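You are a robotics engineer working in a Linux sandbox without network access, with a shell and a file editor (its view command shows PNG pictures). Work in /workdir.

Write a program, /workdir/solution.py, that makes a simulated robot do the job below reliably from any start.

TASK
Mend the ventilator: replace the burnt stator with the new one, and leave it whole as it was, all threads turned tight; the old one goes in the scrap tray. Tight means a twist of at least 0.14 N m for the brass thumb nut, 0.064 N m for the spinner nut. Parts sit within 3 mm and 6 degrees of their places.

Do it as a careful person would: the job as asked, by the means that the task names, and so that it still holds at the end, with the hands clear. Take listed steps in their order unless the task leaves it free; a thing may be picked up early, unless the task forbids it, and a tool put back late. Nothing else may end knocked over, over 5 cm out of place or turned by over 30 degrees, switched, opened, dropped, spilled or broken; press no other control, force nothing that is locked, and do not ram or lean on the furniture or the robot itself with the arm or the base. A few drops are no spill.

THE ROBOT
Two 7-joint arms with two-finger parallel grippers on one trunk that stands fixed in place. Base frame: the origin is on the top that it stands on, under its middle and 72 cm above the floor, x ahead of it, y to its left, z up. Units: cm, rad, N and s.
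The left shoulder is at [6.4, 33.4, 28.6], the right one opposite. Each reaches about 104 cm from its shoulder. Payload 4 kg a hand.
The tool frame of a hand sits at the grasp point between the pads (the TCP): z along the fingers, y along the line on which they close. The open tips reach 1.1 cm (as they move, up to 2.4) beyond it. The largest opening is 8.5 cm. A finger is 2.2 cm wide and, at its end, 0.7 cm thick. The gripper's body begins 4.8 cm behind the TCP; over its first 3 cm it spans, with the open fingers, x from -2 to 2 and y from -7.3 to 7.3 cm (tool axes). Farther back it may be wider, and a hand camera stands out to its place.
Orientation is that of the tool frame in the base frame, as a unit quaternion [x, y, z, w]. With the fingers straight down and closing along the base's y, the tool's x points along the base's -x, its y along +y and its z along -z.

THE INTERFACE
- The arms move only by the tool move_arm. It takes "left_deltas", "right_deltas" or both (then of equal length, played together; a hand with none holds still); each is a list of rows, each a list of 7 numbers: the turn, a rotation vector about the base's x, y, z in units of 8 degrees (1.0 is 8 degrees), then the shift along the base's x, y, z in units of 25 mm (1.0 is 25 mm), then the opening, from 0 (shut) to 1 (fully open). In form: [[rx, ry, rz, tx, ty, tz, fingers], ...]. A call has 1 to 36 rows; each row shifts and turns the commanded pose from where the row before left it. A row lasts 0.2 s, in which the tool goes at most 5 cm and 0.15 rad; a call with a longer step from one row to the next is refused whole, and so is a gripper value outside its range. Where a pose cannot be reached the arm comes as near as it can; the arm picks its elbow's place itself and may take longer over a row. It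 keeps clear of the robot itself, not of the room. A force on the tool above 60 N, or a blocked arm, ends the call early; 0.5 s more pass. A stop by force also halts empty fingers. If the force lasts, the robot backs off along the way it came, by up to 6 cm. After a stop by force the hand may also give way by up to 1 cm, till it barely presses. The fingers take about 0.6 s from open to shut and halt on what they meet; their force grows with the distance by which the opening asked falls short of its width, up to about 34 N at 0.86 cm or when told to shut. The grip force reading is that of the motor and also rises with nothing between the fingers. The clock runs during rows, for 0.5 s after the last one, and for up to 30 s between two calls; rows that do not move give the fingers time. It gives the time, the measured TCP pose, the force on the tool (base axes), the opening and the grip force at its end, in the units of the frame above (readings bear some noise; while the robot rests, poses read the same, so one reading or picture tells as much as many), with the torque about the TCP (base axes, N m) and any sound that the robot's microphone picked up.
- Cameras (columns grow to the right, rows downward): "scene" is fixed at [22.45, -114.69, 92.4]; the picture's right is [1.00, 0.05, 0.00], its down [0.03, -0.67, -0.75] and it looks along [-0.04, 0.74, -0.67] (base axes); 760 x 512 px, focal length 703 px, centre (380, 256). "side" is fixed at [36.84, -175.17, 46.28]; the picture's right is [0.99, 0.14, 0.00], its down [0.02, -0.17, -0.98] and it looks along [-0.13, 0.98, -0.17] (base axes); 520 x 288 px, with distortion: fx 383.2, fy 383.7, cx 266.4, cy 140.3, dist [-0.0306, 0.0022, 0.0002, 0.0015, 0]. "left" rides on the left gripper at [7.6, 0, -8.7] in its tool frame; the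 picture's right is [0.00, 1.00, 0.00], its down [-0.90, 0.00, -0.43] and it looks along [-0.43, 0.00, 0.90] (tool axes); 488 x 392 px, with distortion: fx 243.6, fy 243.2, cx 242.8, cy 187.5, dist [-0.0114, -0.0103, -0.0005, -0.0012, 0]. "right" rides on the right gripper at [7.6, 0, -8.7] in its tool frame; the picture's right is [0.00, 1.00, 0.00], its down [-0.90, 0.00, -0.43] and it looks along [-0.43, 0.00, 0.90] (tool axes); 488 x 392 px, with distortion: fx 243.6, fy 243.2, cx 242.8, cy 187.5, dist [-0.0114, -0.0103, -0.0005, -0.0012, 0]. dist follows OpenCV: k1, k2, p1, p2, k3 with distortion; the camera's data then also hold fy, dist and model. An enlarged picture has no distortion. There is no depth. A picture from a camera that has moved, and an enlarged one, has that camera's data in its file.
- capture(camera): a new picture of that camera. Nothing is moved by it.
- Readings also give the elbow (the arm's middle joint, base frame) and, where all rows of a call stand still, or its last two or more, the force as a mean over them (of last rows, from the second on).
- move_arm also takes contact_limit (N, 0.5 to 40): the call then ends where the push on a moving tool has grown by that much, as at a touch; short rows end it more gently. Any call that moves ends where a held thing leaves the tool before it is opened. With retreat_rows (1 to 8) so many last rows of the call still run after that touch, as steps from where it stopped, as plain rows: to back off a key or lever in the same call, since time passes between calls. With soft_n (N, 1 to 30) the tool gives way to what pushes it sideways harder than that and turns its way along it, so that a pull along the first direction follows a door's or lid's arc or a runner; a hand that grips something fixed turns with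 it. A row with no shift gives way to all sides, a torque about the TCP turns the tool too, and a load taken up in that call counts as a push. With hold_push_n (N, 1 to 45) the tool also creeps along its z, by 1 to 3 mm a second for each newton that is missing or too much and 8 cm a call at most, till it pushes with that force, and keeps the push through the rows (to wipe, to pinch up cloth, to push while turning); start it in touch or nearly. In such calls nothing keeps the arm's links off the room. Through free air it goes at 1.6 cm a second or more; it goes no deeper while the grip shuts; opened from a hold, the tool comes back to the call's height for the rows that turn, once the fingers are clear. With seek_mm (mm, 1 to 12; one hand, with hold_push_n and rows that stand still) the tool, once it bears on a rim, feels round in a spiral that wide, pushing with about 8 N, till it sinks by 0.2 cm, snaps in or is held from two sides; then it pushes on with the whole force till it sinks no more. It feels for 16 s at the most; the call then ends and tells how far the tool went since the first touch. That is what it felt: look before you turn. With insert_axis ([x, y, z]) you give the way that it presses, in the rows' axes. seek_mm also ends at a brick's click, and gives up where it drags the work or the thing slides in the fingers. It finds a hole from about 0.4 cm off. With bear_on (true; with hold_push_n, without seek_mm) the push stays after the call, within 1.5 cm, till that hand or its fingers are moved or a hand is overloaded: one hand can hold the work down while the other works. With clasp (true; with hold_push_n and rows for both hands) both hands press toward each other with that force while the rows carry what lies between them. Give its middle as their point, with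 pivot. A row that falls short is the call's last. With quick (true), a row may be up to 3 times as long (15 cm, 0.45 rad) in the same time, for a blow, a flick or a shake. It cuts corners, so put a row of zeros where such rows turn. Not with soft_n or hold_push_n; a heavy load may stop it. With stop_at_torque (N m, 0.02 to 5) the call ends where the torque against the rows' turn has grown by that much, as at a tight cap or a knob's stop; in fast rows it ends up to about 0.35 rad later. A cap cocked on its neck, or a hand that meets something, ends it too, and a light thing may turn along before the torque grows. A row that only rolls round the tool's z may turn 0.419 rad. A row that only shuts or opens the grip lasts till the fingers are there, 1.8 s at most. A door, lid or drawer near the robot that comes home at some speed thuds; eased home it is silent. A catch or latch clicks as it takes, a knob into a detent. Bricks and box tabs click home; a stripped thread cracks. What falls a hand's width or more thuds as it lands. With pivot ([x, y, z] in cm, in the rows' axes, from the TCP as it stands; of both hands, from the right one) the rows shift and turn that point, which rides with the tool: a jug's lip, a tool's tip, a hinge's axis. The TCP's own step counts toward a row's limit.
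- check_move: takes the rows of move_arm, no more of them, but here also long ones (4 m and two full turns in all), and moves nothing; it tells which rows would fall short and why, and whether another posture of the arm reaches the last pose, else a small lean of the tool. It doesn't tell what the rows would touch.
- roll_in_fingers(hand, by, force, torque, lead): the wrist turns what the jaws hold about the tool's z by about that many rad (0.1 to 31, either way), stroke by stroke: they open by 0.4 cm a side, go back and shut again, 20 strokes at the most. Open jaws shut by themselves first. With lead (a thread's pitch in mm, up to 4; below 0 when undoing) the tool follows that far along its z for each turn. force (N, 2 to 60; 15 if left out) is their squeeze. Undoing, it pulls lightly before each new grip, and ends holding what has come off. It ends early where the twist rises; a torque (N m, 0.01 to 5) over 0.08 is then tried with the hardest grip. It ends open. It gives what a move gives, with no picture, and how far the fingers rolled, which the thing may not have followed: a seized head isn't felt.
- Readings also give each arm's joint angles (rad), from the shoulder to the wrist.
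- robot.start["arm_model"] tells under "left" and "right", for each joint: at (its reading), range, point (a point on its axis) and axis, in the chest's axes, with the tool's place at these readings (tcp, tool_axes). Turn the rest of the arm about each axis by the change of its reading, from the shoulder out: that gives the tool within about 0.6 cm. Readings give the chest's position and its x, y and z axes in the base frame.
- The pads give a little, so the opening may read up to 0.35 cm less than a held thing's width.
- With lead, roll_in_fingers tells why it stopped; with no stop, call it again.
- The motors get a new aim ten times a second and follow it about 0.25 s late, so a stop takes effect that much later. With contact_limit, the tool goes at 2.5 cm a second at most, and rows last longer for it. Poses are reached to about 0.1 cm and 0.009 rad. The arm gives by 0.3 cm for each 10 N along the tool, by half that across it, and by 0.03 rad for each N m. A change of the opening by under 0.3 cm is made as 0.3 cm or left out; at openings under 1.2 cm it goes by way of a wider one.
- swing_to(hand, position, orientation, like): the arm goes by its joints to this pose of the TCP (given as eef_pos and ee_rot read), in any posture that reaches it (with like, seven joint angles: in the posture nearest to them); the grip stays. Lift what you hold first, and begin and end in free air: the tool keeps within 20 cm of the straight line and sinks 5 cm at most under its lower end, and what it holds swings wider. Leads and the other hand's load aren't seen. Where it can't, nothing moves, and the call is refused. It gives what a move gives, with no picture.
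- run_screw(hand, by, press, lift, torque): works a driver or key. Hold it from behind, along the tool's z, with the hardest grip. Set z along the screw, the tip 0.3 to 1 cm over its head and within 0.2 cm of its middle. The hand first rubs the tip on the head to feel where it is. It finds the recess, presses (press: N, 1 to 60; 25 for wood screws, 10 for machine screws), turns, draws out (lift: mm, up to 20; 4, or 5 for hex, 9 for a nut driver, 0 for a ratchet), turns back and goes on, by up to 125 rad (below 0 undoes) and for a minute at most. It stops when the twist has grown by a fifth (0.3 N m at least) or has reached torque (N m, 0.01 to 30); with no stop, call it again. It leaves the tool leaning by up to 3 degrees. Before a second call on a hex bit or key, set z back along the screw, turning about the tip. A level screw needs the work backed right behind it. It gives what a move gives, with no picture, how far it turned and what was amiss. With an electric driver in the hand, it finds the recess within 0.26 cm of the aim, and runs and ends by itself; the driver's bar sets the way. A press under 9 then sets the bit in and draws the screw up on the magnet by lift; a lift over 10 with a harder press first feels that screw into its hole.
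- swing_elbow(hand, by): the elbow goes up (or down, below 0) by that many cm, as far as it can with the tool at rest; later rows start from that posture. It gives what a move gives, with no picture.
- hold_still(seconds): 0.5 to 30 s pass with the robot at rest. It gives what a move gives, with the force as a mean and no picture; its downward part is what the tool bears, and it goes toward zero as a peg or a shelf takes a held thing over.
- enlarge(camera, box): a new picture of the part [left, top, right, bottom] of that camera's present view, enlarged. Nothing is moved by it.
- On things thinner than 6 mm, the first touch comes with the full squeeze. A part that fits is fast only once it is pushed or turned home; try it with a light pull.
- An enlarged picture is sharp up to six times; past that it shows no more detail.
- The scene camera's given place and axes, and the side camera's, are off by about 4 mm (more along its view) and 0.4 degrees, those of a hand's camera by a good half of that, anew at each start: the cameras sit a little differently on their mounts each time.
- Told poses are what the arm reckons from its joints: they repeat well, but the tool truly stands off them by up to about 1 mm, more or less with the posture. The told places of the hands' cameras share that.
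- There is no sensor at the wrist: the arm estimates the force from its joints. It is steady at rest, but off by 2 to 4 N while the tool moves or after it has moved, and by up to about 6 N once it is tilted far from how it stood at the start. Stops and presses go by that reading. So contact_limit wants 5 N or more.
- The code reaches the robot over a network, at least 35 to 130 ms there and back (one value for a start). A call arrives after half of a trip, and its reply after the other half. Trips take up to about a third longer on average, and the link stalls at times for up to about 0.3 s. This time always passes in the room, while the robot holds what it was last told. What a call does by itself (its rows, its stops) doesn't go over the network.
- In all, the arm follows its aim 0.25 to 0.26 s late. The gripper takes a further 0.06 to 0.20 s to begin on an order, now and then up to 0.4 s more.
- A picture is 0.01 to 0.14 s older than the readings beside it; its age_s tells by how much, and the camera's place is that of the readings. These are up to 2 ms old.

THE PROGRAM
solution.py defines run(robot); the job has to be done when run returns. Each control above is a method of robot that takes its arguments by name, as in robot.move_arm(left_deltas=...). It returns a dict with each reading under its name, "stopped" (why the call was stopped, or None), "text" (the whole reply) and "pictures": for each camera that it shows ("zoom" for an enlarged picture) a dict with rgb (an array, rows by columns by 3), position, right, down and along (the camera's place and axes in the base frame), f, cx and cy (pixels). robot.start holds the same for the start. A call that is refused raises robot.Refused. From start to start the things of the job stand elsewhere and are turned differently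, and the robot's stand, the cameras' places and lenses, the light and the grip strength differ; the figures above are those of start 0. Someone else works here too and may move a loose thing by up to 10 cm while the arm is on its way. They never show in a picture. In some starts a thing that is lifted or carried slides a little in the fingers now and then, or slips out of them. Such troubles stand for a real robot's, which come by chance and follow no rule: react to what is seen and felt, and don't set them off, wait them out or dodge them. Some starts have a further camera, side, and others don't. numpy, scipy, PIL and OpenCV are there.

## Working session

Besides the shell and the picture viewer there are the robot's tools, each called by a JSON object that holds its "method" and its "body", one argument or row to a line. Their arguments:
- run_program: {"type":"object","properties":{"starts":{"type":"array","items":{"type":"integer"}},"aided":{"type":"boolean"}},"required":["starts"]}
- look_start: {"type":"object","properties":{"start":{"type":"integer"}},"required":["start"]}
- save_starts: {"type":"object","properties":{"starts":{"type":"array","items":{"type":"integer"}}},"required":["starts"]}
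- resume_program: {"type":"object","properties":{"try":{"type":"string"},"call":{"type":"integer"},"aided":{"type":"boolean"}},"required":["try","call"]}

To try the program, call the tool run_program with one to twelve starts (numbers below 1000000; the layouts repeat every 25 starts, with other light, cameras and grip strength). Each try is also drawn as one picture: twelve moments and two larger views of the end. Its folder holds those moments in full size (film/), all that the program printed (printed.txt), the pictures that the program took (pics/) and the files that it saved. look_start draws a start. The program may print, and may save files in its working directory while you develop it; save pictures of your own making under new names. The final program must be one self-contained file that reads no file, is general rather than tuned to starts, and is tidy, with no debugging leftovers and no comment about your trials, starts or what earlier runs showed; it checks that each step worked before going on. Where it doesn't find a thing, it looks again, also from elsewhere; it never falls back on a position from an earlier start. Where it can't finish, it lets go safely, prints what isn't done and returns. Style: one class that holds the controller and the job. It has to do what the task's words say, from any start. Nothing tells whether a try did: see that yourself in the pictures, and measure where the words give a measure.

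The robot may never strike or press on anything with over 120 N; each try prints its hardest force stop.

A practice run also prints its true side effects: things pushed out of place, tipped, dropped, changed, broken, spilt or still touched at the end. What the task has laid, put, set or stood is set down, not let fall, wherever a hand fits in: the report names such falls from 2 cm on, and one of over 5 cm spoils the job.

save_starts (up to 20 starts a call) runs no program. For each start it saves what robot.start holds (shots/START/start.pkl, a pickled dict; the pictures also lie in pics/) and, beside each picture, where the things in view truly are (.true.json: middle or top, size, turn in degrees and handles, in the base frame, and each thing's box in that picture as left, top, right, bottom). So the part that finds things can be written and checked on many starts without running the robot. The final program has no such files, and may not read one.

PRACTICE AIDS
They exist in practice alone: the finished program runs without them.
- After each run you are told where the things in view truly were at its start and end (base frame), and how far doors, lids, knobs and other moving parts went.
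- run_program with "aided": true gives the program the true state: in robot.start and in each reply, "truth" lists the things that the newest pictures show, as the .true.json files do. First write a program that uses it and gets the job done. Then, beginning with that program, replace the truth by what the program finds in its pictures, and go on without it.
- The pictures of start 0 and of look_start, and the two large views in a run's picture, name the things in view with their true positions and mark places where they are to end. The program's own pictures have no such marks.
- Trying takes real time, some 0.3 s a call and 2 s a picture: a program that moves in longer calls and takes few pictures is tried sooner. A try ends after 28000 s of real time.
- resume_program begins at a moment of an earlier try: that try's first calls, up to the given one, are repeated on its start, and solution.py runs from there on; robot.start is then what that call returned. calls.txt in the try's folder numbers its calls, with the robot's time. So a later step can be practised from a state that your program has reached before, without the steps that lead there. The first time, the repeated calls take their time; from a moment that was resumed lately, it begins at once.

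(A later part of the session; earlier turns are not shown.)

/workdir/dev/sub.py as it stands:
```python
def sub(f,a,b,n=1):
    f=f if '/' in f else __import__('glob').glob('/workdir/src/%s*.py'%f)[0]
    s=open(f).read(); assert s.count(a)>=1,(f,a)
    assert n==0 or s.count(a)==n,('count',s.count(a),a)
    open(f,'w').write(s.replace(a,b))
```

```bash
cd /workdir && sed -n 1140,1158p solution.py; sed -n 1320,1400p solution.py; cat runs/041_start111/pics/995_left.json
```

```text
        for place in places[np.argsort(np.linalg.norm(places - expected, axis=1))]:
            if all(np.linalg.norm(place - other) > 18.0 for other in covered):
                found = self.look_round(name, place)
                if found:
                    return
                if found is not None:
                    covered.append(place)
        raise RuntimeError("the %s is nowhere to be seen" % name)

    def place_fan(self, base, blades):
        """Book the ventilator's parts as built in, given the pose of its base and the yaw of its blades."""
        self.things.update(base=base, rotor=base)
        for name in ("burnt stator", "new stator", *self.STACK):
            offset = self.STUDS.get(name, np.zeros(3))
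            self.seats[name] = self.compose(base, (offset + self.UP * self.part(name).seat, self.spin(self.bearing(offset))))
        self.seats["impeller"], self.blades_at_first = (self.seats["impeller"][0], self.spin(blades)), blades
        self.built, self.fast = {"burnt stator", *self.STACK}, {"spinner", *self.STUDS}
        self.things.update({name: (self.seats[name][0].copy(), self.seats[name][1]) for name in self.built})

        return self.close_in(hand, self.grip_pose(name, self.things[name][0], yaw + turned, lean))

    def take(self, name, hand, lean, yaw):
        """Grip a part and lift it clear. Returns whether the hand has it."""
        arm, width = self.arm[hand], self.part(name).width
        if not self.reach_for(name, hand, lean, yaw):
            return False
        if not self.pinch(hand, width):
            self.lose(name)
            return False
        thing = self.things.pop(name)
        place, turn = self.compose(self.invert(self.pose(hand)), thing)
        arm.held = SimpleNamespace(name=name, width=width, lean=lean, pose=(place * [1, 0, 1], turn),
                                   twist=self.hand_yaw(hand) - self.yaw(thing))
        if name in self.built:
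            self.built.remove(name)
            if name == "impeller":
                self.seats[name] = self.seats[name][0], thing[1] @ self.spin(0.6 * self.KEY_PLAY)
            fit = self.STUD_TOP + 0.3 if self.kind(name) in ("stator", "nut") else self.SHAFT_TOP + 0.3
            self.shift(hand, self.UP * (fit - thing[0][2]), stride=0.35)
            self.shift(hand, self.UP * (self.headroom(name) - fit), stride=1.5)
        else:
            self.shift(hand, self.UP * 4.0, stride=1.0)
        return True

    def carrying(self, hand, place, yaw):
        """The tool pose that holds the part upright at a place, with about this tool yaw."""
        held = self.arm[hand].held
        return self.compose((place, self.spin(yaw - held.twist)), self.invert(held.pose))

    def held_height(self, hand):
        return self.compose(self.pose(hand), self.arm[hand].held.pose)[0][2]

    def let_go(self, hand, height):
        """Open the fingers round a part that stands at this height, back away and see that it stays."""
        held = self.arm[hand].held
        self.release(hand)
        self.things[held.name][0][2] = height
        self.grip(hand, self.opening(held.width))
        self.glide(hand, self.backed(self.arm[hand].aim), stride=1.5)
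        if held.name in self.lost or not self.inspect(hand, held.name):
            self.lose(held.name)

    def set_down(self, hand, place, yaw):
        """Lower the held part onto a free place. Returns False, still holding it, if something is in the way."""
        arm = self.arm[hand]
        name, hover = arm.held.name, self.carrying(hand, place + 4.5 * self.UP, yaw)
        if np.linalg.norm(hover[0] - arm.aim[0]) > 1.0 or np.abs(hover[1] - arm.aim[1]).max() > 0.1:
            self.travel(hand, hover)
        if name in self.lost or not self.inspect_held(hand):
            self.lose(name)
        leeway = 2.2 if name in self.lost else 0.9
        self.glide(hand, self.carrying(hand, place + 3.5 * self.UP, yaw), stride=1.0, contact_limit=9)
        for _ in range(2):
            self.glide(hand, self.carrying(hand, place - 0.6 * leeway * self.UP, yaw), stride=0.4, contact_limit=6)
            if self.held_height(hand) < place[2] + leeway:
                self.let_go(hand, place[2])
                return True
            self.shift(hand, 0.5 * self.UP)
        self.shift(hand, 4.0 * self.UP, stride=1.5)
        return False

    def put_aside(self, hand, landing=None):
        """Stand the held part on the bench."""
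        arm = self.arm[hand]
        name = arm.held.name
        for _ in range(4):
            landing = landing or self.landing(name, hand, arm.held.lean, self.hand_yaw(hand))
            if landing is None:
                break
            if self.set_down(hand, *landing):
                return
            self.columns = np.vstack([self.columns, (*landing[0][:2], 2.0 + self.part(name).radius, 4.5)])
            landing = None
        raise RuntimeError("there is no free place for the %s" % name)

    def insert(self, hand, yaw):
        """Lower the held part onto its seat, feeling round for the holes; if it does not go home, it stays in the hand."""
        arm = self.arm[hand]
        name, seat = arm.held.name, self.entry(arm.held.name)
        over = np.r_[seat[:2], self.headroom(name)]
{"position": [21.17, -22.31, 25.04], "right": [-0.9713, -0.238, -0.0006], "down": [-0.2147, 0.8754, 0.433], "along": [-0.1025, 0.4208, -0.9013], "f": 243.6, "cx": 242.8, "cy": 187.5, "fy": 243.2, "dist": [-0.0114, -0.0103, -0.0005, -0.0012, 0], "model": "radial", "age_s": 0.101}
```

```bash
cd /workdir/dev && cp -r ../src src_bak8 && cat sub.py && python3 - <<'E'
from sub import sub
sub('10','BLADE_GAP, KEY_PLAY = 42.0, 19.0','BLADE_GAP, KEY_PLAY = 42.0, 21.0')
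sub('60','0.6 * self.KEY_PLAY','0.55 * self.KEY_PLAY')
sub('70','stroke.rolls[0] + 56.0','stroke.rolls[0] + 3 * self.KEY_PLAY')
E
cat ../src/20_arm.py ../src/30_move.py
```

```text
def sub(f,a,b,n=1):
    f=f if '/' in f else __import__('glob').glob('/workdir/src/%s*.py'%f)[0]
    s=open(f).read(); assert s.count(a)>=1,(f,a)
    assert n==0 or s.count(a)==n,('count',s.count(a),a)
    open(f,'w').write(s.replace(a,b))
    # ------------------------------------------------------------------ geometry

    @staticmethod
    def spin(angle):
        """Rotation about the vertical; an array of angles gives an array of them."""
        return Rotation.from_rotvec(np.multiply.outer(angle, [0.0, 0.0, 1.0]), degrees=True).as_matrix()

    @staticmethod
    def heading(angle):
        return np.array([np.cos(np.radians(angle)), np.sin(np.radians(angle)), 0.0])

    @staticmethod
    def bearing(vector):
        return float(np.degrees(np.arctan2(vector[1], vector[0])))

    @staticmethod
    def wrap(angle, period=360.0):
        return (angle + period / 2) % period - period / 2

    @classmethod
    def yaw(cls, pose):
        return cls.bearing(pose[1][:, 1]) - 90.0

    @staticmethod
    def compose(outer, inner):
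        return outer[0] + outer[1] @ inner[0], outer[1] @ inner[1]

    @staticmethod
    def invert(pose):
        return -pose[1].T @ pose[0], pose[1].T

    @classmethod
    def tool(cls, yaw, lean=0.0):
        """Fingers down, camera toward yaw; the hand leans toward (+) or away from (-) the camera."""
        tip = Rotation.from_euler("y", lean, degrees=True).as_matrix()
        return cls.spin(yaw) @ tip @ np.diag([1.0, -1.0, -1.0])

    @staticmethod
    def tip(gap):
        """How far the finger tips reach beyond the TCP at this opening."""
        return float(np.sqrt(5.715 ** 2 - (gap / 2 - 0.49) ** 2) - 3.25)

    @staticmethod
    def kind(name):
        return name.split()[-1]

    def part(self, name):
        return self.PARTS[self.kind(name)]

    def middle(self, name, pose):
        return pose[0] + pose[1][:, 2] * self.part(name).height / 2

    def depth(self, name, tilt):
        """How far a tilted part reaches below its middle, at the most."""
        part = self.part(name)
        return abs(np.cos(np.radians(tilt))) * part.height / 2 + abs(np.sin(np.radians(tilt))) * part.radius

    @staticmethod
    def tilt(pose):
        return float(np.degrees(np.arccos(np.clip(pose[1][2, 2], -1, 1))))

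    def bulk(self, name, pose):
        """A part at a pose as spheres: their centres and their radii."""
        part = self.part(name)
        ring = [self.heading(angle) * (part.radius - part.height / 2) for angle in range(0, 360, 24)]
        return self.middle(name, pose) + (ring + [np.zeros(3)]) @ pose[1].T, np.full(len(ring) + 1, part.height / 2)

    # ------------------------------------------------------------------ arm model

    def pose(self, hand):
        return (np.array(self.now[hand + "_eef_pos"], float),
                Rotation.from_quat(self.now[hand + "_ee_rot"]).as_matrix())

    def joints(self, hand):
        return np.array(self.now[hand + "_joint angles"], float)

    def hand_yaw(self, hand):
        return self.yaw(self.arm[hand].aim) + 180.0

    def other(self, hand):
        return self.HANDS[1 - self.HANDS.index(hand)]

    def chain(self, hand, q):
        """Tool poses, joint points and joint axes for a batch of postures."""
        arm = self.arm[hand]
        turn, shift = np.tile(np.eye(3), (len(q), 1, 1)), np.zeros((len(q), 3))
        points, axes = [], []
        for point, axis, angle in zip(arm.points, arm.axes, (q - arm.at).T):
            points.append(turn @ point + shift)
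            axes.append(turn @ axis)
            step = Rotation.from_rotvec(axes[-1] * angle[:, None]).as_matrix()
            turn = step @ turn
            shift = np.einsum("nij,nj->ni", step, shift - points[-1]) + points[-1]
        return turn @ arm.tcp + shift, turn @ arm.tool, np.stack(points, 1), np.stack(axes, 1)

    def solve(self, hand, places, turns, seeds, rounds=25):
        """Postures for a batch of tool poses, and which of the poses they reach."""
        low, high = self.arm[hand].range.T + np.array([[0.05], [-0.05]])
        q = np.array(seeds, float)
        for _ in range(rounds):
            place, turn, points, axes = self.chain(hand, q)
            twist = Rotation.from_matrix(turns @ turn.transpose(0, 2, 1)).as_rotvec()
            error = np.hstack([places - place, 30 * twist])
            reached = np.linalg.norm(error, axis=1) < 0.1
            if reached.all():
                break
            jacobian = np.concatenate([np.cross(axes, place[:, None] - points), 30 * axes], 2)
            for _ in range(2):
                square = jacobian.transpose(0, 2, 1) @ jacobian + 4 * np.eye(6)
                step = (jacobian @ np.linalg.solve(square, error[..., None]))[..., 0]
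                jacobian[((q <= low) & (step < 0)) | ((q >= high) & (step > 0))] = 0.0
            step *= 0.4 / np.maximum(0.4, np.abs(step).max(1, keepdims=True))
            q = np.clip(q + step, low, high)
        return q, reached

    def spare(self, hand, q):
        """How far the joints are from their ends, in rad; the elbow's swivel can make up for the last one."""
        low, high = self.arm[hand].range.T
        return np.minimum(np.minimum(q - low, high - q)[:, :6].min(1), 1.2 - np.abs(np.sin(q[:, 1]) * q[:, 2]))

    def wrists(self, hand, places, turns):
        """The wrist's middle, seen from the shoulder, for a batch of tool poses."""
        arm = self.arm[hand]
        return places - np.linalg.norm(arm.tcp - arm.points[5]) * turns[:, :, 2] - arm.points[1]

    def postures(self, hand, places, turns):
        """Elbow-up postures for a batch of tool poses, found from a straight, unturned arm."""
        wrists = self.wrists(hand, places, turns)
        seeds = np.tile([0.0, 0.45, 0.0, 1.7, 0.0, 1.0, 0.0], (len(places), 1))
        seeds[:, 0] = np.arctan2(wrists[:, 1], wrists[:, 0]) * np.sign(self.arm[hand].axes[0, 2])
        _, turn, _, axes = self.chain(hand, seeds)
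        swivel = Rotation.from_matrix(turns @ turn.transpose(0, 2, 1)).as_quat(canonical=True)
        seeds[:, 6] = np.clip(2 * np.arctan2((swivel[:, :3] * axes[:, 6]).sum(1), swivel[:, 3]), -3, 3)
        q, reached = self.solve(hand, places, turns, seeds)
        wound = np.flatnonzero(np.abs(q[:, 6]) > 2.99)
        if len(wound):
            seeds = q[wound] * [1, 1, 1, 1, 1, 1, -1]
            other, found = self.solve(hand, places[wound], turns[wound], seeds)
            better = found & (~reached[wound] | (np.abs(other[:, 2]) < np.abs(q[wound, 2])))
            q[wound[better]], reached[wound[better]] = other[better], True
        return q, reached

    def body(self, hand, q, gap):
        """Spheres round the hand and round the links, for a batch of postures."""
        half, tip = gap / 2, self.tip(gap)
        side = [(0, half + 0.4, tip - 1.1, 1.1), (0, half + 0.7, tip - 2.9, 1.3),
                (0, half + 1.5, tip - 4.9, 1.9), (0, 3.7 + 0.42 * half, tip - 7.4, 1.7),
                (0, 5.0 + 0.22 * half, -9.0, 1.7), (6.0, 2.6, -15.6, 2.6)]
        balls = np.array(side + [(x, -y, z, r) for x, y, z, r in side]
                         + [(0, 0, -7.4, 2.8), (0, 0, -11, 4.0), (8.3, 0, -10.1, 2.1), (-4.3, 0, -11, 1.9),
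                            (0, 0, -15, 4.2), (0, 0, -19, 4.4), (0, 0, -23, 4.4), (0, 0, -27, 4.8)])
        place, turn, points, _ = self.chain(hand, q)
        centres = place[:, None] + balls[:, :3] @ turn.transpose(0, 2, 1)
        along = np.linspace(0, 1, 7)[None, :, None]
        links = np.concatenate([points[:, a, None] * (1 - along) + points[:, b, None] * along
                                for a, b in ((1, 3), (3, 5))], 1)
        return (centres, balls[:, 3]), (links, np.repeat([6.0, 5.0], 7))

    def spheres(self, hand, q=None, gap=FULL_GAP):
        """The arm in these postures, or as it stands now, as spheres: x, y, z, radius."""
        if q is None:
            q, gap = self.joints(hand)[None], self.now[hand + "_finger_gap"]
        return np.vstack([np.c_[centres.reshape(-1, 3), np.tile(radii, len(q))]
                          for centres, radii in self.body(hand, q, gap)])

    def load(self, hand, q):
        """Spheres round the held part, for a batch of postures."""
        held = self.arm[hand].held
        centres, radii = self.bulk(held.name, held.pose)
        place, turn = self.chain(hand, q)[:2]
        return place[:, None] + centres @ turn.transpose(0, 2, 1), radii

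    @staticmethod
    def apart(centres, radii, balls):
        distance = np.linalg.norm(centres[:, :, None] - balls[:, :3], axis=3)
        return (distance - radii[:, None] - balls[:, 3]).min((1, 2))

    @staticmethod
    def above(centres, radii, columns):
        """Least distance from spheres to upright columns (x, y, radius, top)."""
        out = np.linalg.norm(centres[:, :, None, :2] - columns[:, :2], axis=3) - columns[:, 2]
        over = centres[:, :, None, 2] - columns[:, 3]
        distance = np.hypot(np.maximum(out, 0), np.maximum(over, 0)) + np.minimum(np.maximum(out, over), 0)
        return (distance - radii[:, None]).min((1, 2))

    def outline(self, name):
        """A known thing as upright columns: x, y, radius, top."""
        kind, (place, turn) = self.kind(name), self.things[name]
        if turn[2, 2] < 0.999:
            centres, radii = self.bulk(name, (place, turn))
            return np.c_[centres[:, :2], radii, centres[:, 2] + radii]
        if kind == "base":
            shape = [(x, y, 2.2, self.BASE_TOP) for x in (-4.6, -1.5, 1.5, 4.6) for y in (-5.6, -2.8, 0, 2.8, 5.6)]
        elif kind == "rotor":
            shape = [(0, 0, 3.7, 6.0), (0, 0, 0.5, self.SHAFT_TOP)]
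            shape += [(*stud[:2], 0.5, self.STUD_TOP) for stud in self.STUDS.values()]
        elif kind == "tray":
            shape = [(*(self.spin(side) @ [6.6, along, 0])[:2], 0.7, 2.5)
                     for side in (0, 90, 180, 270) for along in np.arange(-6.4, 6.5, 1.6)] + [(0, 0, 6.5, -2.0)]
        elif kind == "stator":
            shape = [(0, 0, 3.7, 4.3)] + [(x, y, 1.3, 3.2) for x in (-2.5, 2.5) for y in (-2.5, 2.5)]
        else:
            part = self.part(name)
            shape = [(0, 0, part.radius, min(part.height, 2.3)), (0, 0, part.width / 2, part.height)]
        shape = np.array(shape, float)
        return np.c_[place[:2] + shape[:, :2] @ turn[:2, :2].T, shape[:, 2], place[2] + shape[:, 3]]

    def obstacles(self, skip=()):
        """Columns for the arms' feet, for known things and for whatever else stands on the bench."""
        feet = [(*arm.points[0, :2], 4.8, 30.0) for arm in self.arm.values()]
        return np.vstack([feet, self.columns] + [self.outline(name) for name in self.things if name not in skip])

    def within_sides(self, places):
        return np.minimum(places[..., 1] - self.sides[0], self.sides[1] - places[..., 1])

    def within_edges(self, places):
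        """How far these places lie from the nearest of the bench's front and side edges."""
        return np.minimum(self.front - places[..., 0], self.within_sides(places))

    def clearance(self, hand, q, gap, skip=(), rival=None):
        """Free room round the arm and its load for a batch of postures."""
        robot = np.vstack([self.MAST + [0, 0, 0, 0.7], self.spheres(self.other(hand)) if rival is None else rival])
        columns, room = self.obstacles(skip), []
        for batch in np.array_split(q, 1 + len(q) // 30):
            (centres, radii), (links, thick) = self.body(hand, batch, gap)
            own = np.linalg.norm(centres[:, :, None] - links[:, None, :3], axis=3) - radii[:, None] - thick[0]
            gaps = [self.above(centres, radii, columns), self.apart(centres, radii, robot),
                    self.apart(links, thick, robot), own.min((1, 2)) - 0.5,
                    (centres[:, :, 2] - radii).min(1) + 1.5, links[:, :, 0].min(1) + 12.0, 40.0 * (batch[:, 1] + 0.32),
                    (self.within_sides(centres) + 25.0 - radii).min(1)]
            if self.arm[hand].held:
                gaps += [self.above(*self.load(hand, batch), columns), self.apart(*self.load(hand, batch), robot)]
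            room.append(np.min(gaps, axis=0))
        return np.concatenate(room)

    def ease(self, hand, places, turns, gap, skip=(), rival=None, margin=0.3):
        """How well the arm can take each of these poses: 0 at best, minus infinity where it cannot."""
        ease = np.full(len(places), -np.inf)
        span = np.linalg.norm(self.wrists(hand, places, turns), axis=1)
        usable = (span > 26.0) & (span < 71.5)
        for place, turn in self.arm[hand].barred:
            usable &= (np.linalg.norm(places - place, axis=1) > 3.0) | (np.abs(turns - turn).max((1, 2)) > 0.2)
        index = np.flatnonzero(usable)
        if len(index):
            q, reached = self.postures(hand, places[index], turns[index])
            spare = self.spare(hand, q)
            room = self.clearance(hand, q, gap, skip, self.arm[self.other(hand)].resting if rival is None else rival)
            cost = (3.0 - np.minimum(room, 3.0)) + 3 * np.maximum(0.6 - spare, 0) + 0.15 * np.abs(q[:, 6])
            ease[index] = np.where(reached & (room > margin) & (spare > 0.12), -cost, -np.inf)
        return ease

    # ------------------------------------------------------------------ motion

    @staticmethod
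    def between(start, end, stride=4.0, sweep=8.4):
        """Evenly spaced poses on the straight way from one pose to another, without the first."""
        shift = end[0] - start[0]
        twist = Rotation.from_matrix(end[1] @ start[1].T).as_rotvec()
        count = int(max(1, np.ceil(np.linalg.norm(shift) / stride),
                        np.ceil(np.degrees(np.linalg.norm(twist)) / sweep)))
        return [(start[0] + shift * part, Rotation.from_rotvec(twist * part).as_matrix() @ start[1])
                for part in np.arange(1, count + 1) / count]

    def rows(self, hand, steps):
        """(place, turn, gap) steps as the argument that move_arm takes."""
        rows, (place, turn) = [], self.arm[hand].aim
        for new_place, new_turn, gap in steps:
            twist = Rotation.from_matrix(new_turn @ turn.T).as_rotvec(degrees=True)
            rows.append(np.r_[twist / 8, (new_place - place) / 2.5, np.clip(gap / self.FULL_GAP, 0, 1)].round(7).tolist())
            place, turn = new_place, new_turn
        return {hand + "_deltas": rows}

    def play(self, hand, steps, **options):
        """Run (place, turn, gap) steps. Returns whether all of them were done."""
        arm = self.arm[hand]
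        for first in range(0, len(steps), 36):
            start, chunk = arm.aim, steps[first:first + 36]
            self.now = self.robot.move_arm(**self.rows(hand, chunk), **options)
            arm.aim, arm.gap = chunk[-1][:2], chunk[-1][2]
            cut_short = bool(self.now["stopped"]) or "out of reach" in self.now["text"]
            if cut_short:
                arm.aim = self.stopped_at(hand, start[0], arm.aim[0])
            self.check_hold(hand)
            if cut_short:
                return False
        return True

    def stopped_at(self, hand, start, end):
        """The commanded pose after a call that ended early: on its line, as far as the tool got."""
        place, turn = self.pose(hand)
        way = (end - start) / max(np.linalg.norm(end - start), 1e-9)
        on_line = start + way * ((place - start) @ way)
        aimed = self.arm[hand].aim[1]
        if np.linalg.norm(on_line - place) > 0.3 or Rotation.from_matrix(aimed @ turn.T).magnitude() > 0.03:
            return place, turn
        return on_line, aimed

    def check_hold(self, hand):
        """When the fingers have closed on the place where the part was, open them, rise and raise Slipped."""
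        held = self.arm[hand].held
        if held and self.now[hand + "_finger_gap"] < self.arm[hand].gap + self.SQUEEZE / 2:
            self.release(hand)
            self.lose(held.name)
            self.things[held.name][0][2] = 0.0
            self.grip(hand, self.opening(held.width))
            self.shift(hand, 6.0 * self.UP, stride=1.5)
            raise self.Slipped(held.name)

    def lose(self, name):
        """Note that a part has to be looked for and may have to be righted."""
        self.built.discard(name)
        self.lost = [other for other in self.lost if other != name] + [name]

    def release(self, hand):
        """Book the held part as standing where the hand has it now."""
        arm = self.arm[hand]
        place, turn = self.compose(self.pose(hand), arm.held.pose)
        self.things[arm.held.name] = place, self.spin(self.yaw((place, turn)))
        arm.held = None

    def glide(self, hand, *poses, gap=None, stride=4.0, **options):
        """Straight moves through these poses."""
        arm = self.arm[hand]
        gap = arm.gap if gap is None else gap
        steps, start = [], arm.aim
        for end in poses:
            steps += [(*pose, gap) for pose in self.between(start, end, stride)]
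            start = end
        return self.play(hand, steps, **options)

    def shift(self, hand, by, **options):
        place, turn = self.arm[hand].aim
        return self.glide(hand, (place + by, turn), **options)

    def settle(self, hand, pose):
        """Creep onto a pose until the readings agree with it."""
        for _ in range(3):
            error = pose[0] - self.pose(hand)[0]
            if np.linalg.norm(error[:2]) < 0.045 or np.linalg.norm(error) > 0.4:
                break
            self.shift(hand, 0.8 * error)

    def grip(self, hand, gap):
        """Drive the fingers to an opening and return the opening that they reach."""
        self.play(hand, [(*self.arm[hand].aim, gap)])
        return self.now[hand + "_finger_gap"]

    def sweep(self, hand, start, end):
        """The postures on the way from one to another when all joints turn evenly."""
        fine = np.linspace(start, end, 12)
        length = np.linalg.norm(np.diff(self.chain(hand, fine)[0], axis=0), axis=1).sum()
        return np.linspace(start, end, 2 + int(max(length / 2.0, np.abs(end - start).max() / 0.12)))

    def waypoints(self, hand, goal):
        """The present and the goal's posture, then some passed lately, between the two, near them and out in the open."""
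        arm = self.arm[hand]
        ends = [self.solve(hand, arm.aim[0][None], arm.aim[1][None], self.joints(hand)[None])[0],
                self.postures(hand, goal[0][None], goal[1][None])[0]]
        seeds = np.repeat(np.linspace(*np.vstack(ends), 6), 4, axis=0)
        places, turns = self.chain(hand, seeds)[:2]
        places[:, 2] = max(arm.aim[0][2], goal[0][2]) + 1.2
        tries = [self.solve(hand, places + np.outer([-4, 0, 5, 10] * 6, [1, 0, 0]), turns, seeds)]
        shifts = np.array([(0, 0, 5), (0, 0, 10), (0, 0, 17), (6, 0, 8), (12, 0, 16),
                           (3, 7, 10), (3, -7, 10), (14, 10, 18), (14, -10, 18)])
        hubs = np.array(list(product((28, 42), np.arange(-15, 60, 18) * arm.side, (32,))))
        for (place, turn), q in zip((arm.aim, goal), ends):
            tries += [self.solve(hand, place + shifts, np.tile(turn, (len(shifts), 1, 1)), np.tile(q, (len(shifts), 1))),
                      self.postures(hand, hubs, np.tile(turn, (len(hubs), 1, 1)))]
        return np.vstack(ends + arm.trail[-5:] + [q[reached & (self.spare(hand, q) > 0.15)] for q, reached in tries])

    def route(self, hand, goal, gap, failed, margin):
        """The legs, as postures, of the shortest clear way to a pose; none where there is no way."""
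        nodes = self.waypoints(hand, goal)
        room = self.clearance(hand, nodes, gap)
        usable = (room > 0.5) | (np.arange(len(nodes)) < 2)
        nodes, room = nodes[usable], room[usable]
        places = self.chain(hand, nodes)[0]
        cost = 6.0 + np.linalg.norm(places[:, None] - places, axis=2) + 8 * np.abs(nodes[:, None] - nodes).max(2)
        if self.arm[hand].held:
            # A load is kept low and away from the bench's edge, in case it slips.
            risk = np.maximum(places[:, 2], 8.0) / 8.0 + np.maximum(8.0 - self.within_edges(places), 0) / 3.0
            cost *= risk[:, None] + risk
        for leg in failed:
            cost[np.ix_(*(np.abs(nodes - end).max(1) < 0.35 for end in leg[[0, -1]]))] = 0.0
        legs = {}
        while room[1] > -0.4:
            before = dijkstra(cost, indices=0, return_predecessors=True)[1]
            if before[1] < 0:
                break
            stops = [1]
            while stops[0]:
                stops.insert(0, before[stops[0]])
            pairs = list(zip(stops, stops[1:]))
            for a, b in (pair for pair in pairs if pair not in legs):
                leg = self.sweep(hand, nodes[a], nodes[b])
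                ramp = 0.1 * np.arange(len(leg)) - 0.3
                needed = np.minimum(margin, np.minimum(room[a] + ramp, room[b] + ramp[::-1]))
                if (self.clearance(hand, leg, gap) < needed).any():
                    cost[a, b] = 0.0
                    break
                legs[a, b] = leg
            else:
                return [legs[pair] for pair in pairs]
        return []

    def follow(self, hand, leg, gap, goal=None):
        """Lead the tool along the poses of these postures, in stretches that keep the elbow up."""
        poses = list(zip(*self.chain(hand, leg[1:])[:2]))
        poses = (poses[:-1] + [goal or poses[-1]])[::-1][::1 if self.arm[hand].held else 2][::-1]
        count = min(len(poses), 1 + int(max(np.ptp(leg[:, 0]) / 0.9, len(poses) / 36)))
        for stretch in np.array_split(np.arange(len(poses)), count):
            stretch = [poses[index] for index in stretch]
            if not (self.reaches(hand, stretch) and self.glide(hand, *stretch, gap=gap, stride=4.9)):
                return False
            self.raise_elbow(hand)
        self.arm[hand].trail.append(leg[[0, -1]])
        return True

    def reaches(self, hand, poses):
        """Ask the robot whether straight moves through these poses are within its reach."""
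        steps = [(*pose, self.arm[hand].gap) for pose in poses]
        return "fall short" not in self.robot.check_move(**self.rows(hand, steps))["text"]

    def travel(self, hand, goal, gap=None):
        """Go through free air to a pose, in the posture that suits it."""
        arm, failed = self.arm[hand], []
        gap = arm.gap if gap is None else gap
        self.raise_elbow(hand)
        for attempt in range(7):
            narrow = min(gap, arm.gap)
            width = self.now[hand + "_finger_gap"] if arm.held else narrow
            legs = self.route(hand, goal, width, failed, 1.3) or self.route(hand, goal, width, failed, 0.5)
            for leg in legs:
                if not self.follow(hand, leg, narrow, goal if leg is legs[-1] else None):
                    failed.append(leg)
                    break
            else:
                if legs:
                    if gap != narrow:
                        self.grip(hand, gap)
                    return
            if (attempt == 3 or not legs) and not self.unwind(hand):
                break
        arm.barred.append(goal)
        raise self.Blocked("the %s arm has no clear way" % hand)

    def unwind(self, hand):
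        """Get out of an awkward posture by a swing in the open. Returns whether the posture changed."""
        arm = self.arm[hand]
        if np.abs(self.postures(hand, arm.aim[0][None], arm.aim[1][None])[0] - self.joints(hand)).max() < 0.6:
            return False
        place, turn = arm.aim
        ways = [(np.r_[place[:2], max(place[2], 32.0)], turn), (np.array([max(place[0], 40.0), place[1], 34.0]), turn)]
        return self.reaches(hand, ways) and self.glide(hand, *ways) and self.swing(hand)

    def swing(self, hand):
        """Change to the usual posture for the present pose, which lies in the open. Returns whether it was done."""
        arm = self.arm[hand]
        like = self.postures(hand, arm.aim[0][None], arm.aim[1][None])[0][0]
        try:
            self.now = self.robot.swing_to(hand=hand, position=arm.aim[0].tolist(), like=like.tolist(),
                                           orientation=Rotation.from_matrix(arm.aim[1]).as_quat().tolist())
        except self.robot.Refused:
            return False
        arm.aim = self.pose(hand)
        self.check_hold(hand)
        return True

    def raise_elbow(self, hand):
        """Bring the elbow back up when it has wandered sideways."""
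        if abs(np.sin(self.joints(hand)[1:3]).prod()) > 0.14:
            self.now = self.robot.swing_elbow(hand=hand, by=25.0)
            self.check_hold(hand)

    def rest(self, hand):
        """Take an empty hand out to its side, clear of the bench and of the other arm."""
        arm = self.arm[hand]
        if np.linalg.norm(arm.aim[0] - arm.home[0]) > 1.0:
            self.travel(hand, arm.home, self.FULL_GAP)
            if np.abs(self.spheres(hand) - arm.resting).max() > 1.5:
                self.swing(hand)
```

```bash
cd /workdir && cat src/47_find.py src/50_survey.py
```

```text
    # ------------------------------------------------------------------ recognising things

    def looks(self, name):
        return self.LOOKS.get(name) or self.LOOKS[self.kind(name)]

    def coloured(self, view, name):
        """The pixels that have a thing's colour."""
        looks, (red, yellow, light) = self.looks(name), self.tints(view)
        fits = (np.abs(np.dstack([red, yellow]) - self.arm[view.hand].tint - looks.tint) < looks.leeway).all(2)
        return (fits & (looks.shade * (light - 4.55) >= -0.15)).astype(np.float32)

    def share(self, view, name, pose):
        """How much of a thing at this pose shows its colour, or a glint."""
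        looks = self.looks(name)
        points = [self.heading(angle) * radius + self.UP * looks.level
                  for angle in range(0, 360, 15) for radius in np.linspace(*looks.ring, 5)[1:]]
        shown = np.maximum(self.coloured(view, name), view.rgb[..., :2].min(2) > 245)
        return self.sample(shown, self.project(view, [pose[0] + points @ pose[1].T])).mean()

    def blobs(self, views, name, heights):
        """Places at these heights where the pictures have a thing's colour in its size, with a rating, the best first."""
        looks = self.looks(name)
        step, shown = looks.beyond / 12, [self.coloured(view, name) for view in views]
        radii = np.hypot(*np.mgrid[-16:17, -16:17]) * step
        on, off = (radii >= looks.ring[0]) & (radii <= looks.ring[1]), np.abs(radii / step - 14) < 2
        eye = np.mean([view.eye for view in views], axis=0)
        low, high = np.maximum(self.BENCH_LOW, eye[:2] - 1.4 * eye[2]), np.minimum(self.BENCH_HIGH, eye[:2] + 1.4 * eye[2])
        levels, ratings = [self.grid(low, high, step, height) for height in heights], []
        for places in levels:
            seen = np.mean([self.sample(mask, self.project(view, places)) for view, mask in zip(views, shown)], axis=0)
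            rating = cv2.GaussianBlur(cv2.filter2D(seen.astype(np.float32), -1, on / on.sum() - off / off.sum()), (0, 0), 1.5)
            ratings.append(rating * (np.linalg.norm(places - eye, axis=2) < 1.7 * (eye[2] - places[..., 2])))
        level, rating = np.argmax(ratings, axis=0), np.max(ratings, axis=0)
        peaks = np.argwhere((rating > 0.2) & (rating == ndimage.maximum_filter(rating, 19)))
        return sorted(((rating[i, j], levels[level[i, j]][i, j].tolist()) for i, j in peaks), reverse=True)

    def blade_yaw(self, views, place, near, sector=(0, 360)):
        """The impeller's yaw, as the one of its three likenesses that is nearest to a given yaw."""
        angles = np.arange(*sector, 2.0)
        rings = [[place + radius * self.heading(angle) + 1.2 * self.UP for angle in angles] for radius in (4, 5, 6, 7)]
        teal = sum(self.sample(self.coloured(view, "impeller"), self.project(view, rings)).sum(0) for view in views)
        blade = np.degrees(np.angle(teal @ np.exp(3j * np.radians(angles)))) / 3
        return near + self.wrap(blade - 96.4 - near, 120)

    def tray_view(self, view):
        """The picture reduced to tray and bench, so that nothing in front of them adds an edge."""
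        red = self.coloured(view, "tray")
        nearest = ndimage.distance_transform_edt(red + self.bench_mask(view) == 0, return_indices=True)[1]
        return self.view(dict(view.picture, rgb=np.dstack([50 + 100 * red[tuple(nearest)]] * 3)), view.hand)

    def tray_as_booked(self, view):
        """Whether the picture has the tray's colour, and no bench, inside its booked rim, and none of that colour round it."""
        place, turn = self.things["tray"]
        points = self.grid((-10.5, -10.5), (11, 11), 0.5, 2.5)
        pixels, out = self.project(view, place + points @ turn.T), np.abs(points[..., :2]).max(2)
        red, bench = self.sample(self.coloured(view, "tray"), pixels), self.sample(self.bench_mask(view), pixels)
        return red[out < 6.2].mean() > 0.08 and bench[out < 6.2].mean() < 0.015 and red[out > 8.2].mean() < 0.015

    def recognise(self, view, name, pose, reach, twist):
        """The pose of a thing that a close look shows near the given one, or None."""
        kind = self.kind(name)
        spans = (reach, reach, 0, twist if kind in ("stator", "shell", "tray") else 0)
        found, agreement = self.fit([self.tray_view(view) if kind == "tray" else view], kind, pose, spans)
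        doubt = 1.0 if self.share(view, name, found) > 0.15 else 1.25 if name in self.built else 1.7
        return found if agreement > doubt * self.looks(name).sure else None

    def inspect(self, hand, name, pose=None):
        """Take a close look at a thing where it is booked, or roughly at a pose, and book it. Returns whether it is there."""
        looks, rough = self.looks(name), pose is not None
        pose = pose or self.things[name]
        view = self.zoom(hand, pose[0] + self.UP * (3.0 if name == "impeller" else looks.level), looks.field)
        twist = (90 if name == "shell" else 45) if rough else 10
        found = self.recognise(view, name, pose, min(0.4 * looks.field + 0.2, 3.0), twist)
        if found is None:
            return False
        self.things[name] = found
        self.built.discard(name)
        if name in self.seats and np.linalg.norm(found[0] - self.entry(name)) < 0.9:
            self.built.add(name)
        if name == "impeller" or name == "spinner" and name in self.built:
            place, yaw = self.things["impeller"][0], self.yaw(self.things["impeller"])
            self.things["impeller"] = place, self.spin(self.blade_yaw([self.snap(hand)], place, yaw))
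        return True

    def support(self, place):
        """The height of the surface at a place: the base's top, the tray's floor or the bench."""
        for name, halves, height in (("base", (6.5, 7.5), self.BASE_TOP), ("tray", (6.2, 6.2), self.TRAY_FLOOR)):
            if name in self.things and (np.abs((place - self.things[name][0]) @ self.things[name][1])[:2] < halves).all():
                return height
        return 0.0

    def guesses(self, views, name, heights):
        """The likeliest places of a thing's colour at these heights, leaving out its twin and the arms' feet."""
        taken = [(pose[0], 1.0 + self.part(name).radius / 2) for other, pose in self.things.items()
                 if other != name and self.kind(other) == self.kind(name)] + [(arm.points[0], 4.0) for arm in self.arm.values()]
        places = [np.array(place) for _, place in self.blobs(views, name, heights)]
        return [place for place in places if place[0] < self.front + 1.0
                and all(np.linalg.norm((place - centre)[:2]) > radius for centre, radius in taken)][:3]

    def sight(self, view, name):
        """Look closely at whatever may be a thing upright on the bench in the picture just taken. Returns whether it is found."""
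        turn = self.things[name][1] if name in self.things else np.eye(3)
        return any(self.inspect(view.hand, name, (place * [1, 1, 0], turn))
                   for place in self.guesses([view], name, [self.looks(name).level]))

    def inspect_held(self, hand):
        """See how the part sits in the fingers. Returns whether it is still held as it was taken."""
        held = self.arm[hand].held
        kind, looks, pose = self.kind(held.name), self.looks(held.name), self.compose(self.pose(hand), held.pose)
        view = self.zoom(hand, pose[0] + self.UP * 0.7 * self.part(held.name).height, looks.field - 0.5)
        frame, twist = self.spin(self.hand_yaw(hand)), 4 if kind in ("stator", "shell") else 0
        found, agreement = self.fit([view], kind, pose, (0.9, 0.15, 0.9, twist, 0 if kind in ("spinner", "impeller") else 12), frame)
        if agreement < 0.85 * looks.sure:
            return False
        sunk, tilt = pose[0][2] - found[0][2], np.degrees(Rotation.from_matrix(found[1] @ pose[1].T).as_rotvec() @ frame[:, 1])
        if abs(sunk) < 0.3 and abs(tilt) < 3.0:
            found, tilt = self.fit([view], kind, pose, (0.9, 0.15, 0, twist), frame)[0], 0.0
        held.pose = self.compose(self.invert(self.pose(hand)), found)
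        return sunk < 0.6 and abs(tilt) < 4.0

    def inspect_seat(self, hand, name):
        """Measure the studs or the shaft that a part is to go on."""
        kind, (place, turn) = self.kind(name), self.seats[name]
        shape, height, field = {"stator": ("studs", 7.0, 6.4), "shell": ("studs", 7.0, 6.4), "nut": ("stud", 8.5, 2.2),
                                "spinner": ("impeller", 13.8, 3.0)}.get(kind, ("shaft", 13.0, 2.2))
        view = self.zoom(hand, np.r_[place[:2], height], field)
        pose = np.r_[place[:2], self.part("impeller").seat if shape == "impeller" else 0.0], turn
        found, agreement = self.fit([view], shape, pose, (0.5, 0.5, 0, 4 if shape == "studs" else 0))
        if agreement > 0.3:
            self.seats[name] = np.r_[found[0][:2], place[2]], found[1]

    # ------------------------------------------------------------------ finding things

    def lookouts(self, hand, place, height, count):
        """Reachable poses that look down on a place from different sides, in the order of the wrist's turn."""
        for lean in (0, -25, 25):
            yaws = np.arange(0, 360, 20.0)
            turns = self.tool(yaws, lean)
            places = place - height * turns[:, :, 2]
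            usable = np.flatnonzero(self.ease(hand, places, turns, self.FULL_GAP) > -3.0)
            if len(usable) >= 4:
                wrist = self.postures(hand, places[usable], turns[usable])[0][:, 6]
                order = [usable[index] for index in np.argsort(wrist) if abs(wrist[index]) < 2.3]
                if len(order) >= 4:
                    picks = [order[round(index)] for index in np.linspace(0, len(order) - 1, count)]
                    return list(zip(places[picks], turns[picks]))
        return []

    def vantage(self, place, height, count):
        """The hand that is the better placed to look at a place, and its lookouts."""
        hands = sorted(self.HANDS, key=lambda hand: abs(np.linalg.norm(self.arm[hand].points[0] - place) - 42.0))
        for higher, hand in product((0.0, 7.0, 14.0), hands):
            if poses := self.lookouts(hand, place, height + higher, count):
                break
        return hand, poses

    def tour(self, hand, poses):
        """Go to those of the poses that the hand can get to, and give a picture at each."""
        self.rest(self.other(hand))
        for pose in poses:
            try:
                self.travel(hand, pose, self.FULL_GAP)
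            except self.Blocked:
                continue
            yield self.snap(hand)

    def overlooks(self, hand):
        """Poses that together show this hand's half of the bench."""
        side = self.arm[hand].side
        return [(np.array([x, y * side, 36.0]), self.tool(yaw * side, lean))
                for x, y, yaw, lean in ((28, 55, 75, -20), (34, 42, 20, 0), (26, 16, -25, 0), (22, -8, -50, -15))]

    def chart(self, views):
        """Note the bare bench; whatever else stands on it and is not known becomes an obstacle."""
        bare = np.zeros_like(self.bare)
        for view in views:
            close = np.linalg.norm(self.cells - view.eye, axis=2) < 2.0 * view.eye[2]
            bare |= close & (self.sample(self.bench_mask(view), self.project(view, self.cells)) > 0.99)
        pieces = ndimage.label(ndimage.binary_opening(bare, iterations=2))[0]
        self.bare = pieces == np.argmax(np.bincount(pieces[pieces > 0], minlength=2))
        self.columns = np.zeros((0, 4))
        self.sides = np.percentile(self.cells[self.bare][:, 1], (0.5, 99.5))
        self.front = np.percentile(np.where(self.bare, self.cells[..., 0], -99).max(0), 70)
        known = self.distances(self.cells.reshape(-1, 3)).reshape(self.bare.shape) < 2.0
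        bench = ndimage.binary_closing(self.bare | known, iterations=2) | self.bare
        depth = ndimage.distance_transform_edt(~bench) * self.CELL
        behind = np.maximum.accumulate(self.bare[::-1], axis=0)[::-1]
        solid = (behind & (depth > 0.9) & (depth < 12))[::5, ::5]
        self.columns = np.c_[self.cells[::5, ::5][solid][:, :2], np.full(solid.sum(), 1.8),
                             np.minimum(30.0, 4.0 + 2.5 * depth[::5, ::5][solid])]

    def distances(self, places, skip=()):
        """How far these places lie from the nearest thing that stands on the bench."""
        columns = np.vstack([self.obstacles(skip), np.r_[self.MAST[0, :2], 8.0, 0.0]])
        return np.concatenate([(np.linalg.norm(chunk[:, None, :2] - columns[:, :2], axis=2) - columns[:, 2]).min(1)
                               for chunk in np.array_split(places, 1 + len(places) // 3000)])

    def clearing(self, hand):
        """A place with much bare bench round it, over which the hand can turn freely."""
        share = ndimage.uniform_filter(self.bare.astype(float), 41)[::8, ::8].ravel()
        places, yaws = self.cells[::8, ::8].reshape(-1, 3)[share > 0.45], np.arange(0, 360, 60.0)
        ease = self.ease(hand, np.repeat(places + 14.0 * self.UP, len(yaws), axis=0),
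                         self.tool(np.tile(yaws, len(places))), self.FULL_GAP)
        free = (ease.reshape(len(places), -1) > -2.0).mean(1)
        return places[np.argmax(free + share[share > 0.45] - np.linalg.norm(places - self.things["base"][0], axis=1) / 120)]

    def survey(self):
        """Look the bench over, calibrate the hands' cameras and find the ventilator, the new stator and the tray."""
        for hand in sorted(self.HANDS, key=lambda hand: -abs(self.arm[hand].aim[0][1])):
            self.raise_elbow(hand)
            self.rest(hand)
        views = []

        def gather(hand, poses):
            for view in self.tour(hand, poses):
                views.append(view)
                bench = [np.dstack(self.tints(own)[:2])[self.bench_mask(own) > 0] for own in views if own.hand == hand]
                self.arm[hand].tint = np.median(np.vstack(bench + [self.arm[hand].tint]), axis=0)
                for name in {"tray", "new stator"} - set(self.things):
                    self.sight(view, name)

        for hand in self.HANDS:
            gather(hand, self.overlooks(hand))
        blades = self.part("impeller").seat + self.looks("impeller").level
        fans = [blob for view in views for blob in self.blobs([view], "impeller", [blades])]
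        if not fans:
            raise RuntimeError("the ventilator is nowhere to be seen")
        fan = np.array(max(fans)[1]) * [1, 1, 0]
        self.place_fan((fan, np.eye(3)), 0.0)
        self.helper, self.worker = sorted(self.HANDS, key=lambda hand: np.linalg.norm(self.arm[hand].points[0] - fan))
        first = len(views)
        gather(self.worker, self.lookouts(self.worker, fan, 28.0, 4))
        close = slice(first, len(views))
        self.chart(views)
        for hand in (self.helper, self.worker):
            gather(hand, self.lookouts(hand, self.clearing(hand), 14.0, 3))
            if self.calibrate(hand, [view for view in views if view.hand == hand]) < 40:
                raise RuntimeError("the %s hand's camera shows too little of the bench" % hand)
        views = [self.view(view.picture, view.hand) for view in views]
        base, agreement = self.fit(views[close] or views, "base", (fan, np.eye(3)), (2.5, 2.5, 0, 90))
        if agreement < 0.18:
            raise RuntimeError("the ventilator's base cannot be made out")
        self.place_fan(base, self.blade_yaw(views[close] or views, base[0] + self.UP * self.part("impeller").seat, 0.0))
        for name in {"tray", "new stator"} - set(self.things):
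            self.search(name)
        self.chart(views)

    def look_round(self, name, place):
        """Look for a thing round a place. Returns whether it is found, or None where no hand can look."""
        if name not in self.lost:
            hand, poses = self.vantage(place, 22.0, 3)
            return any(self.sight(view, name) for view in self.tour(hand, poses)) if poses else None
        hand, poses = self.vantage(place, 20.0 + self.part(name).radius, 4)
        if views := list(self.tour(hand, poses)):
            return any(self.examine(name, point) for point in self.guesses(views, name, np.arange(0.8, 17.0, 1.2)))
        return None

    def search(self, name):
        """Look for a thing where it was expected, then farther and farther away."""
        expected = self.things.get(name, self.things["base"])[0] * [1, 1, 0]
        places, covered = self.cells[::16, ::16][self.bare[::16, ::16]], []
        if self.look_round(name, expected):
            return
        for place in places[np.argsort(np.linalg.norm(places - expected, axis=1))]:
            if all(np.linalg.norm(place - other) > 18.0 for other in covered):
                found = self.look_round(name, place)
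                if found:
                    return
                if found is not None:
                    covered.append(place)
        raise RuntimeError("the %s is nowhere to be seen" % name)

    def place_fan(self, base, blades):
        """Book the ventilator's parts as built in, given the pose of its base and the yaw of its blades."""
        self.things.update(base=base, rotor=base)
        for name in ("burnt stator", "new stator", *self.STACK):
            offset = self.STUDS.get(name, np.zeros(3))
            self.seats[name] = self.compose(base, (offset + self.UP * self.part(name).seat, self.spin(self.bearing(offset))))
        self.seats["impeller"], self.blades_at_first = (self.seats["impeller"][0], self.spin(blades)), blades
        self.built, self.fast = {"burnt stator", *self.STACK}, {"spinner", *self.STUDS}
        self.things.update({name: (self.seats[name][0].copy(), self.seats[name][1]) for name in self.built})
```

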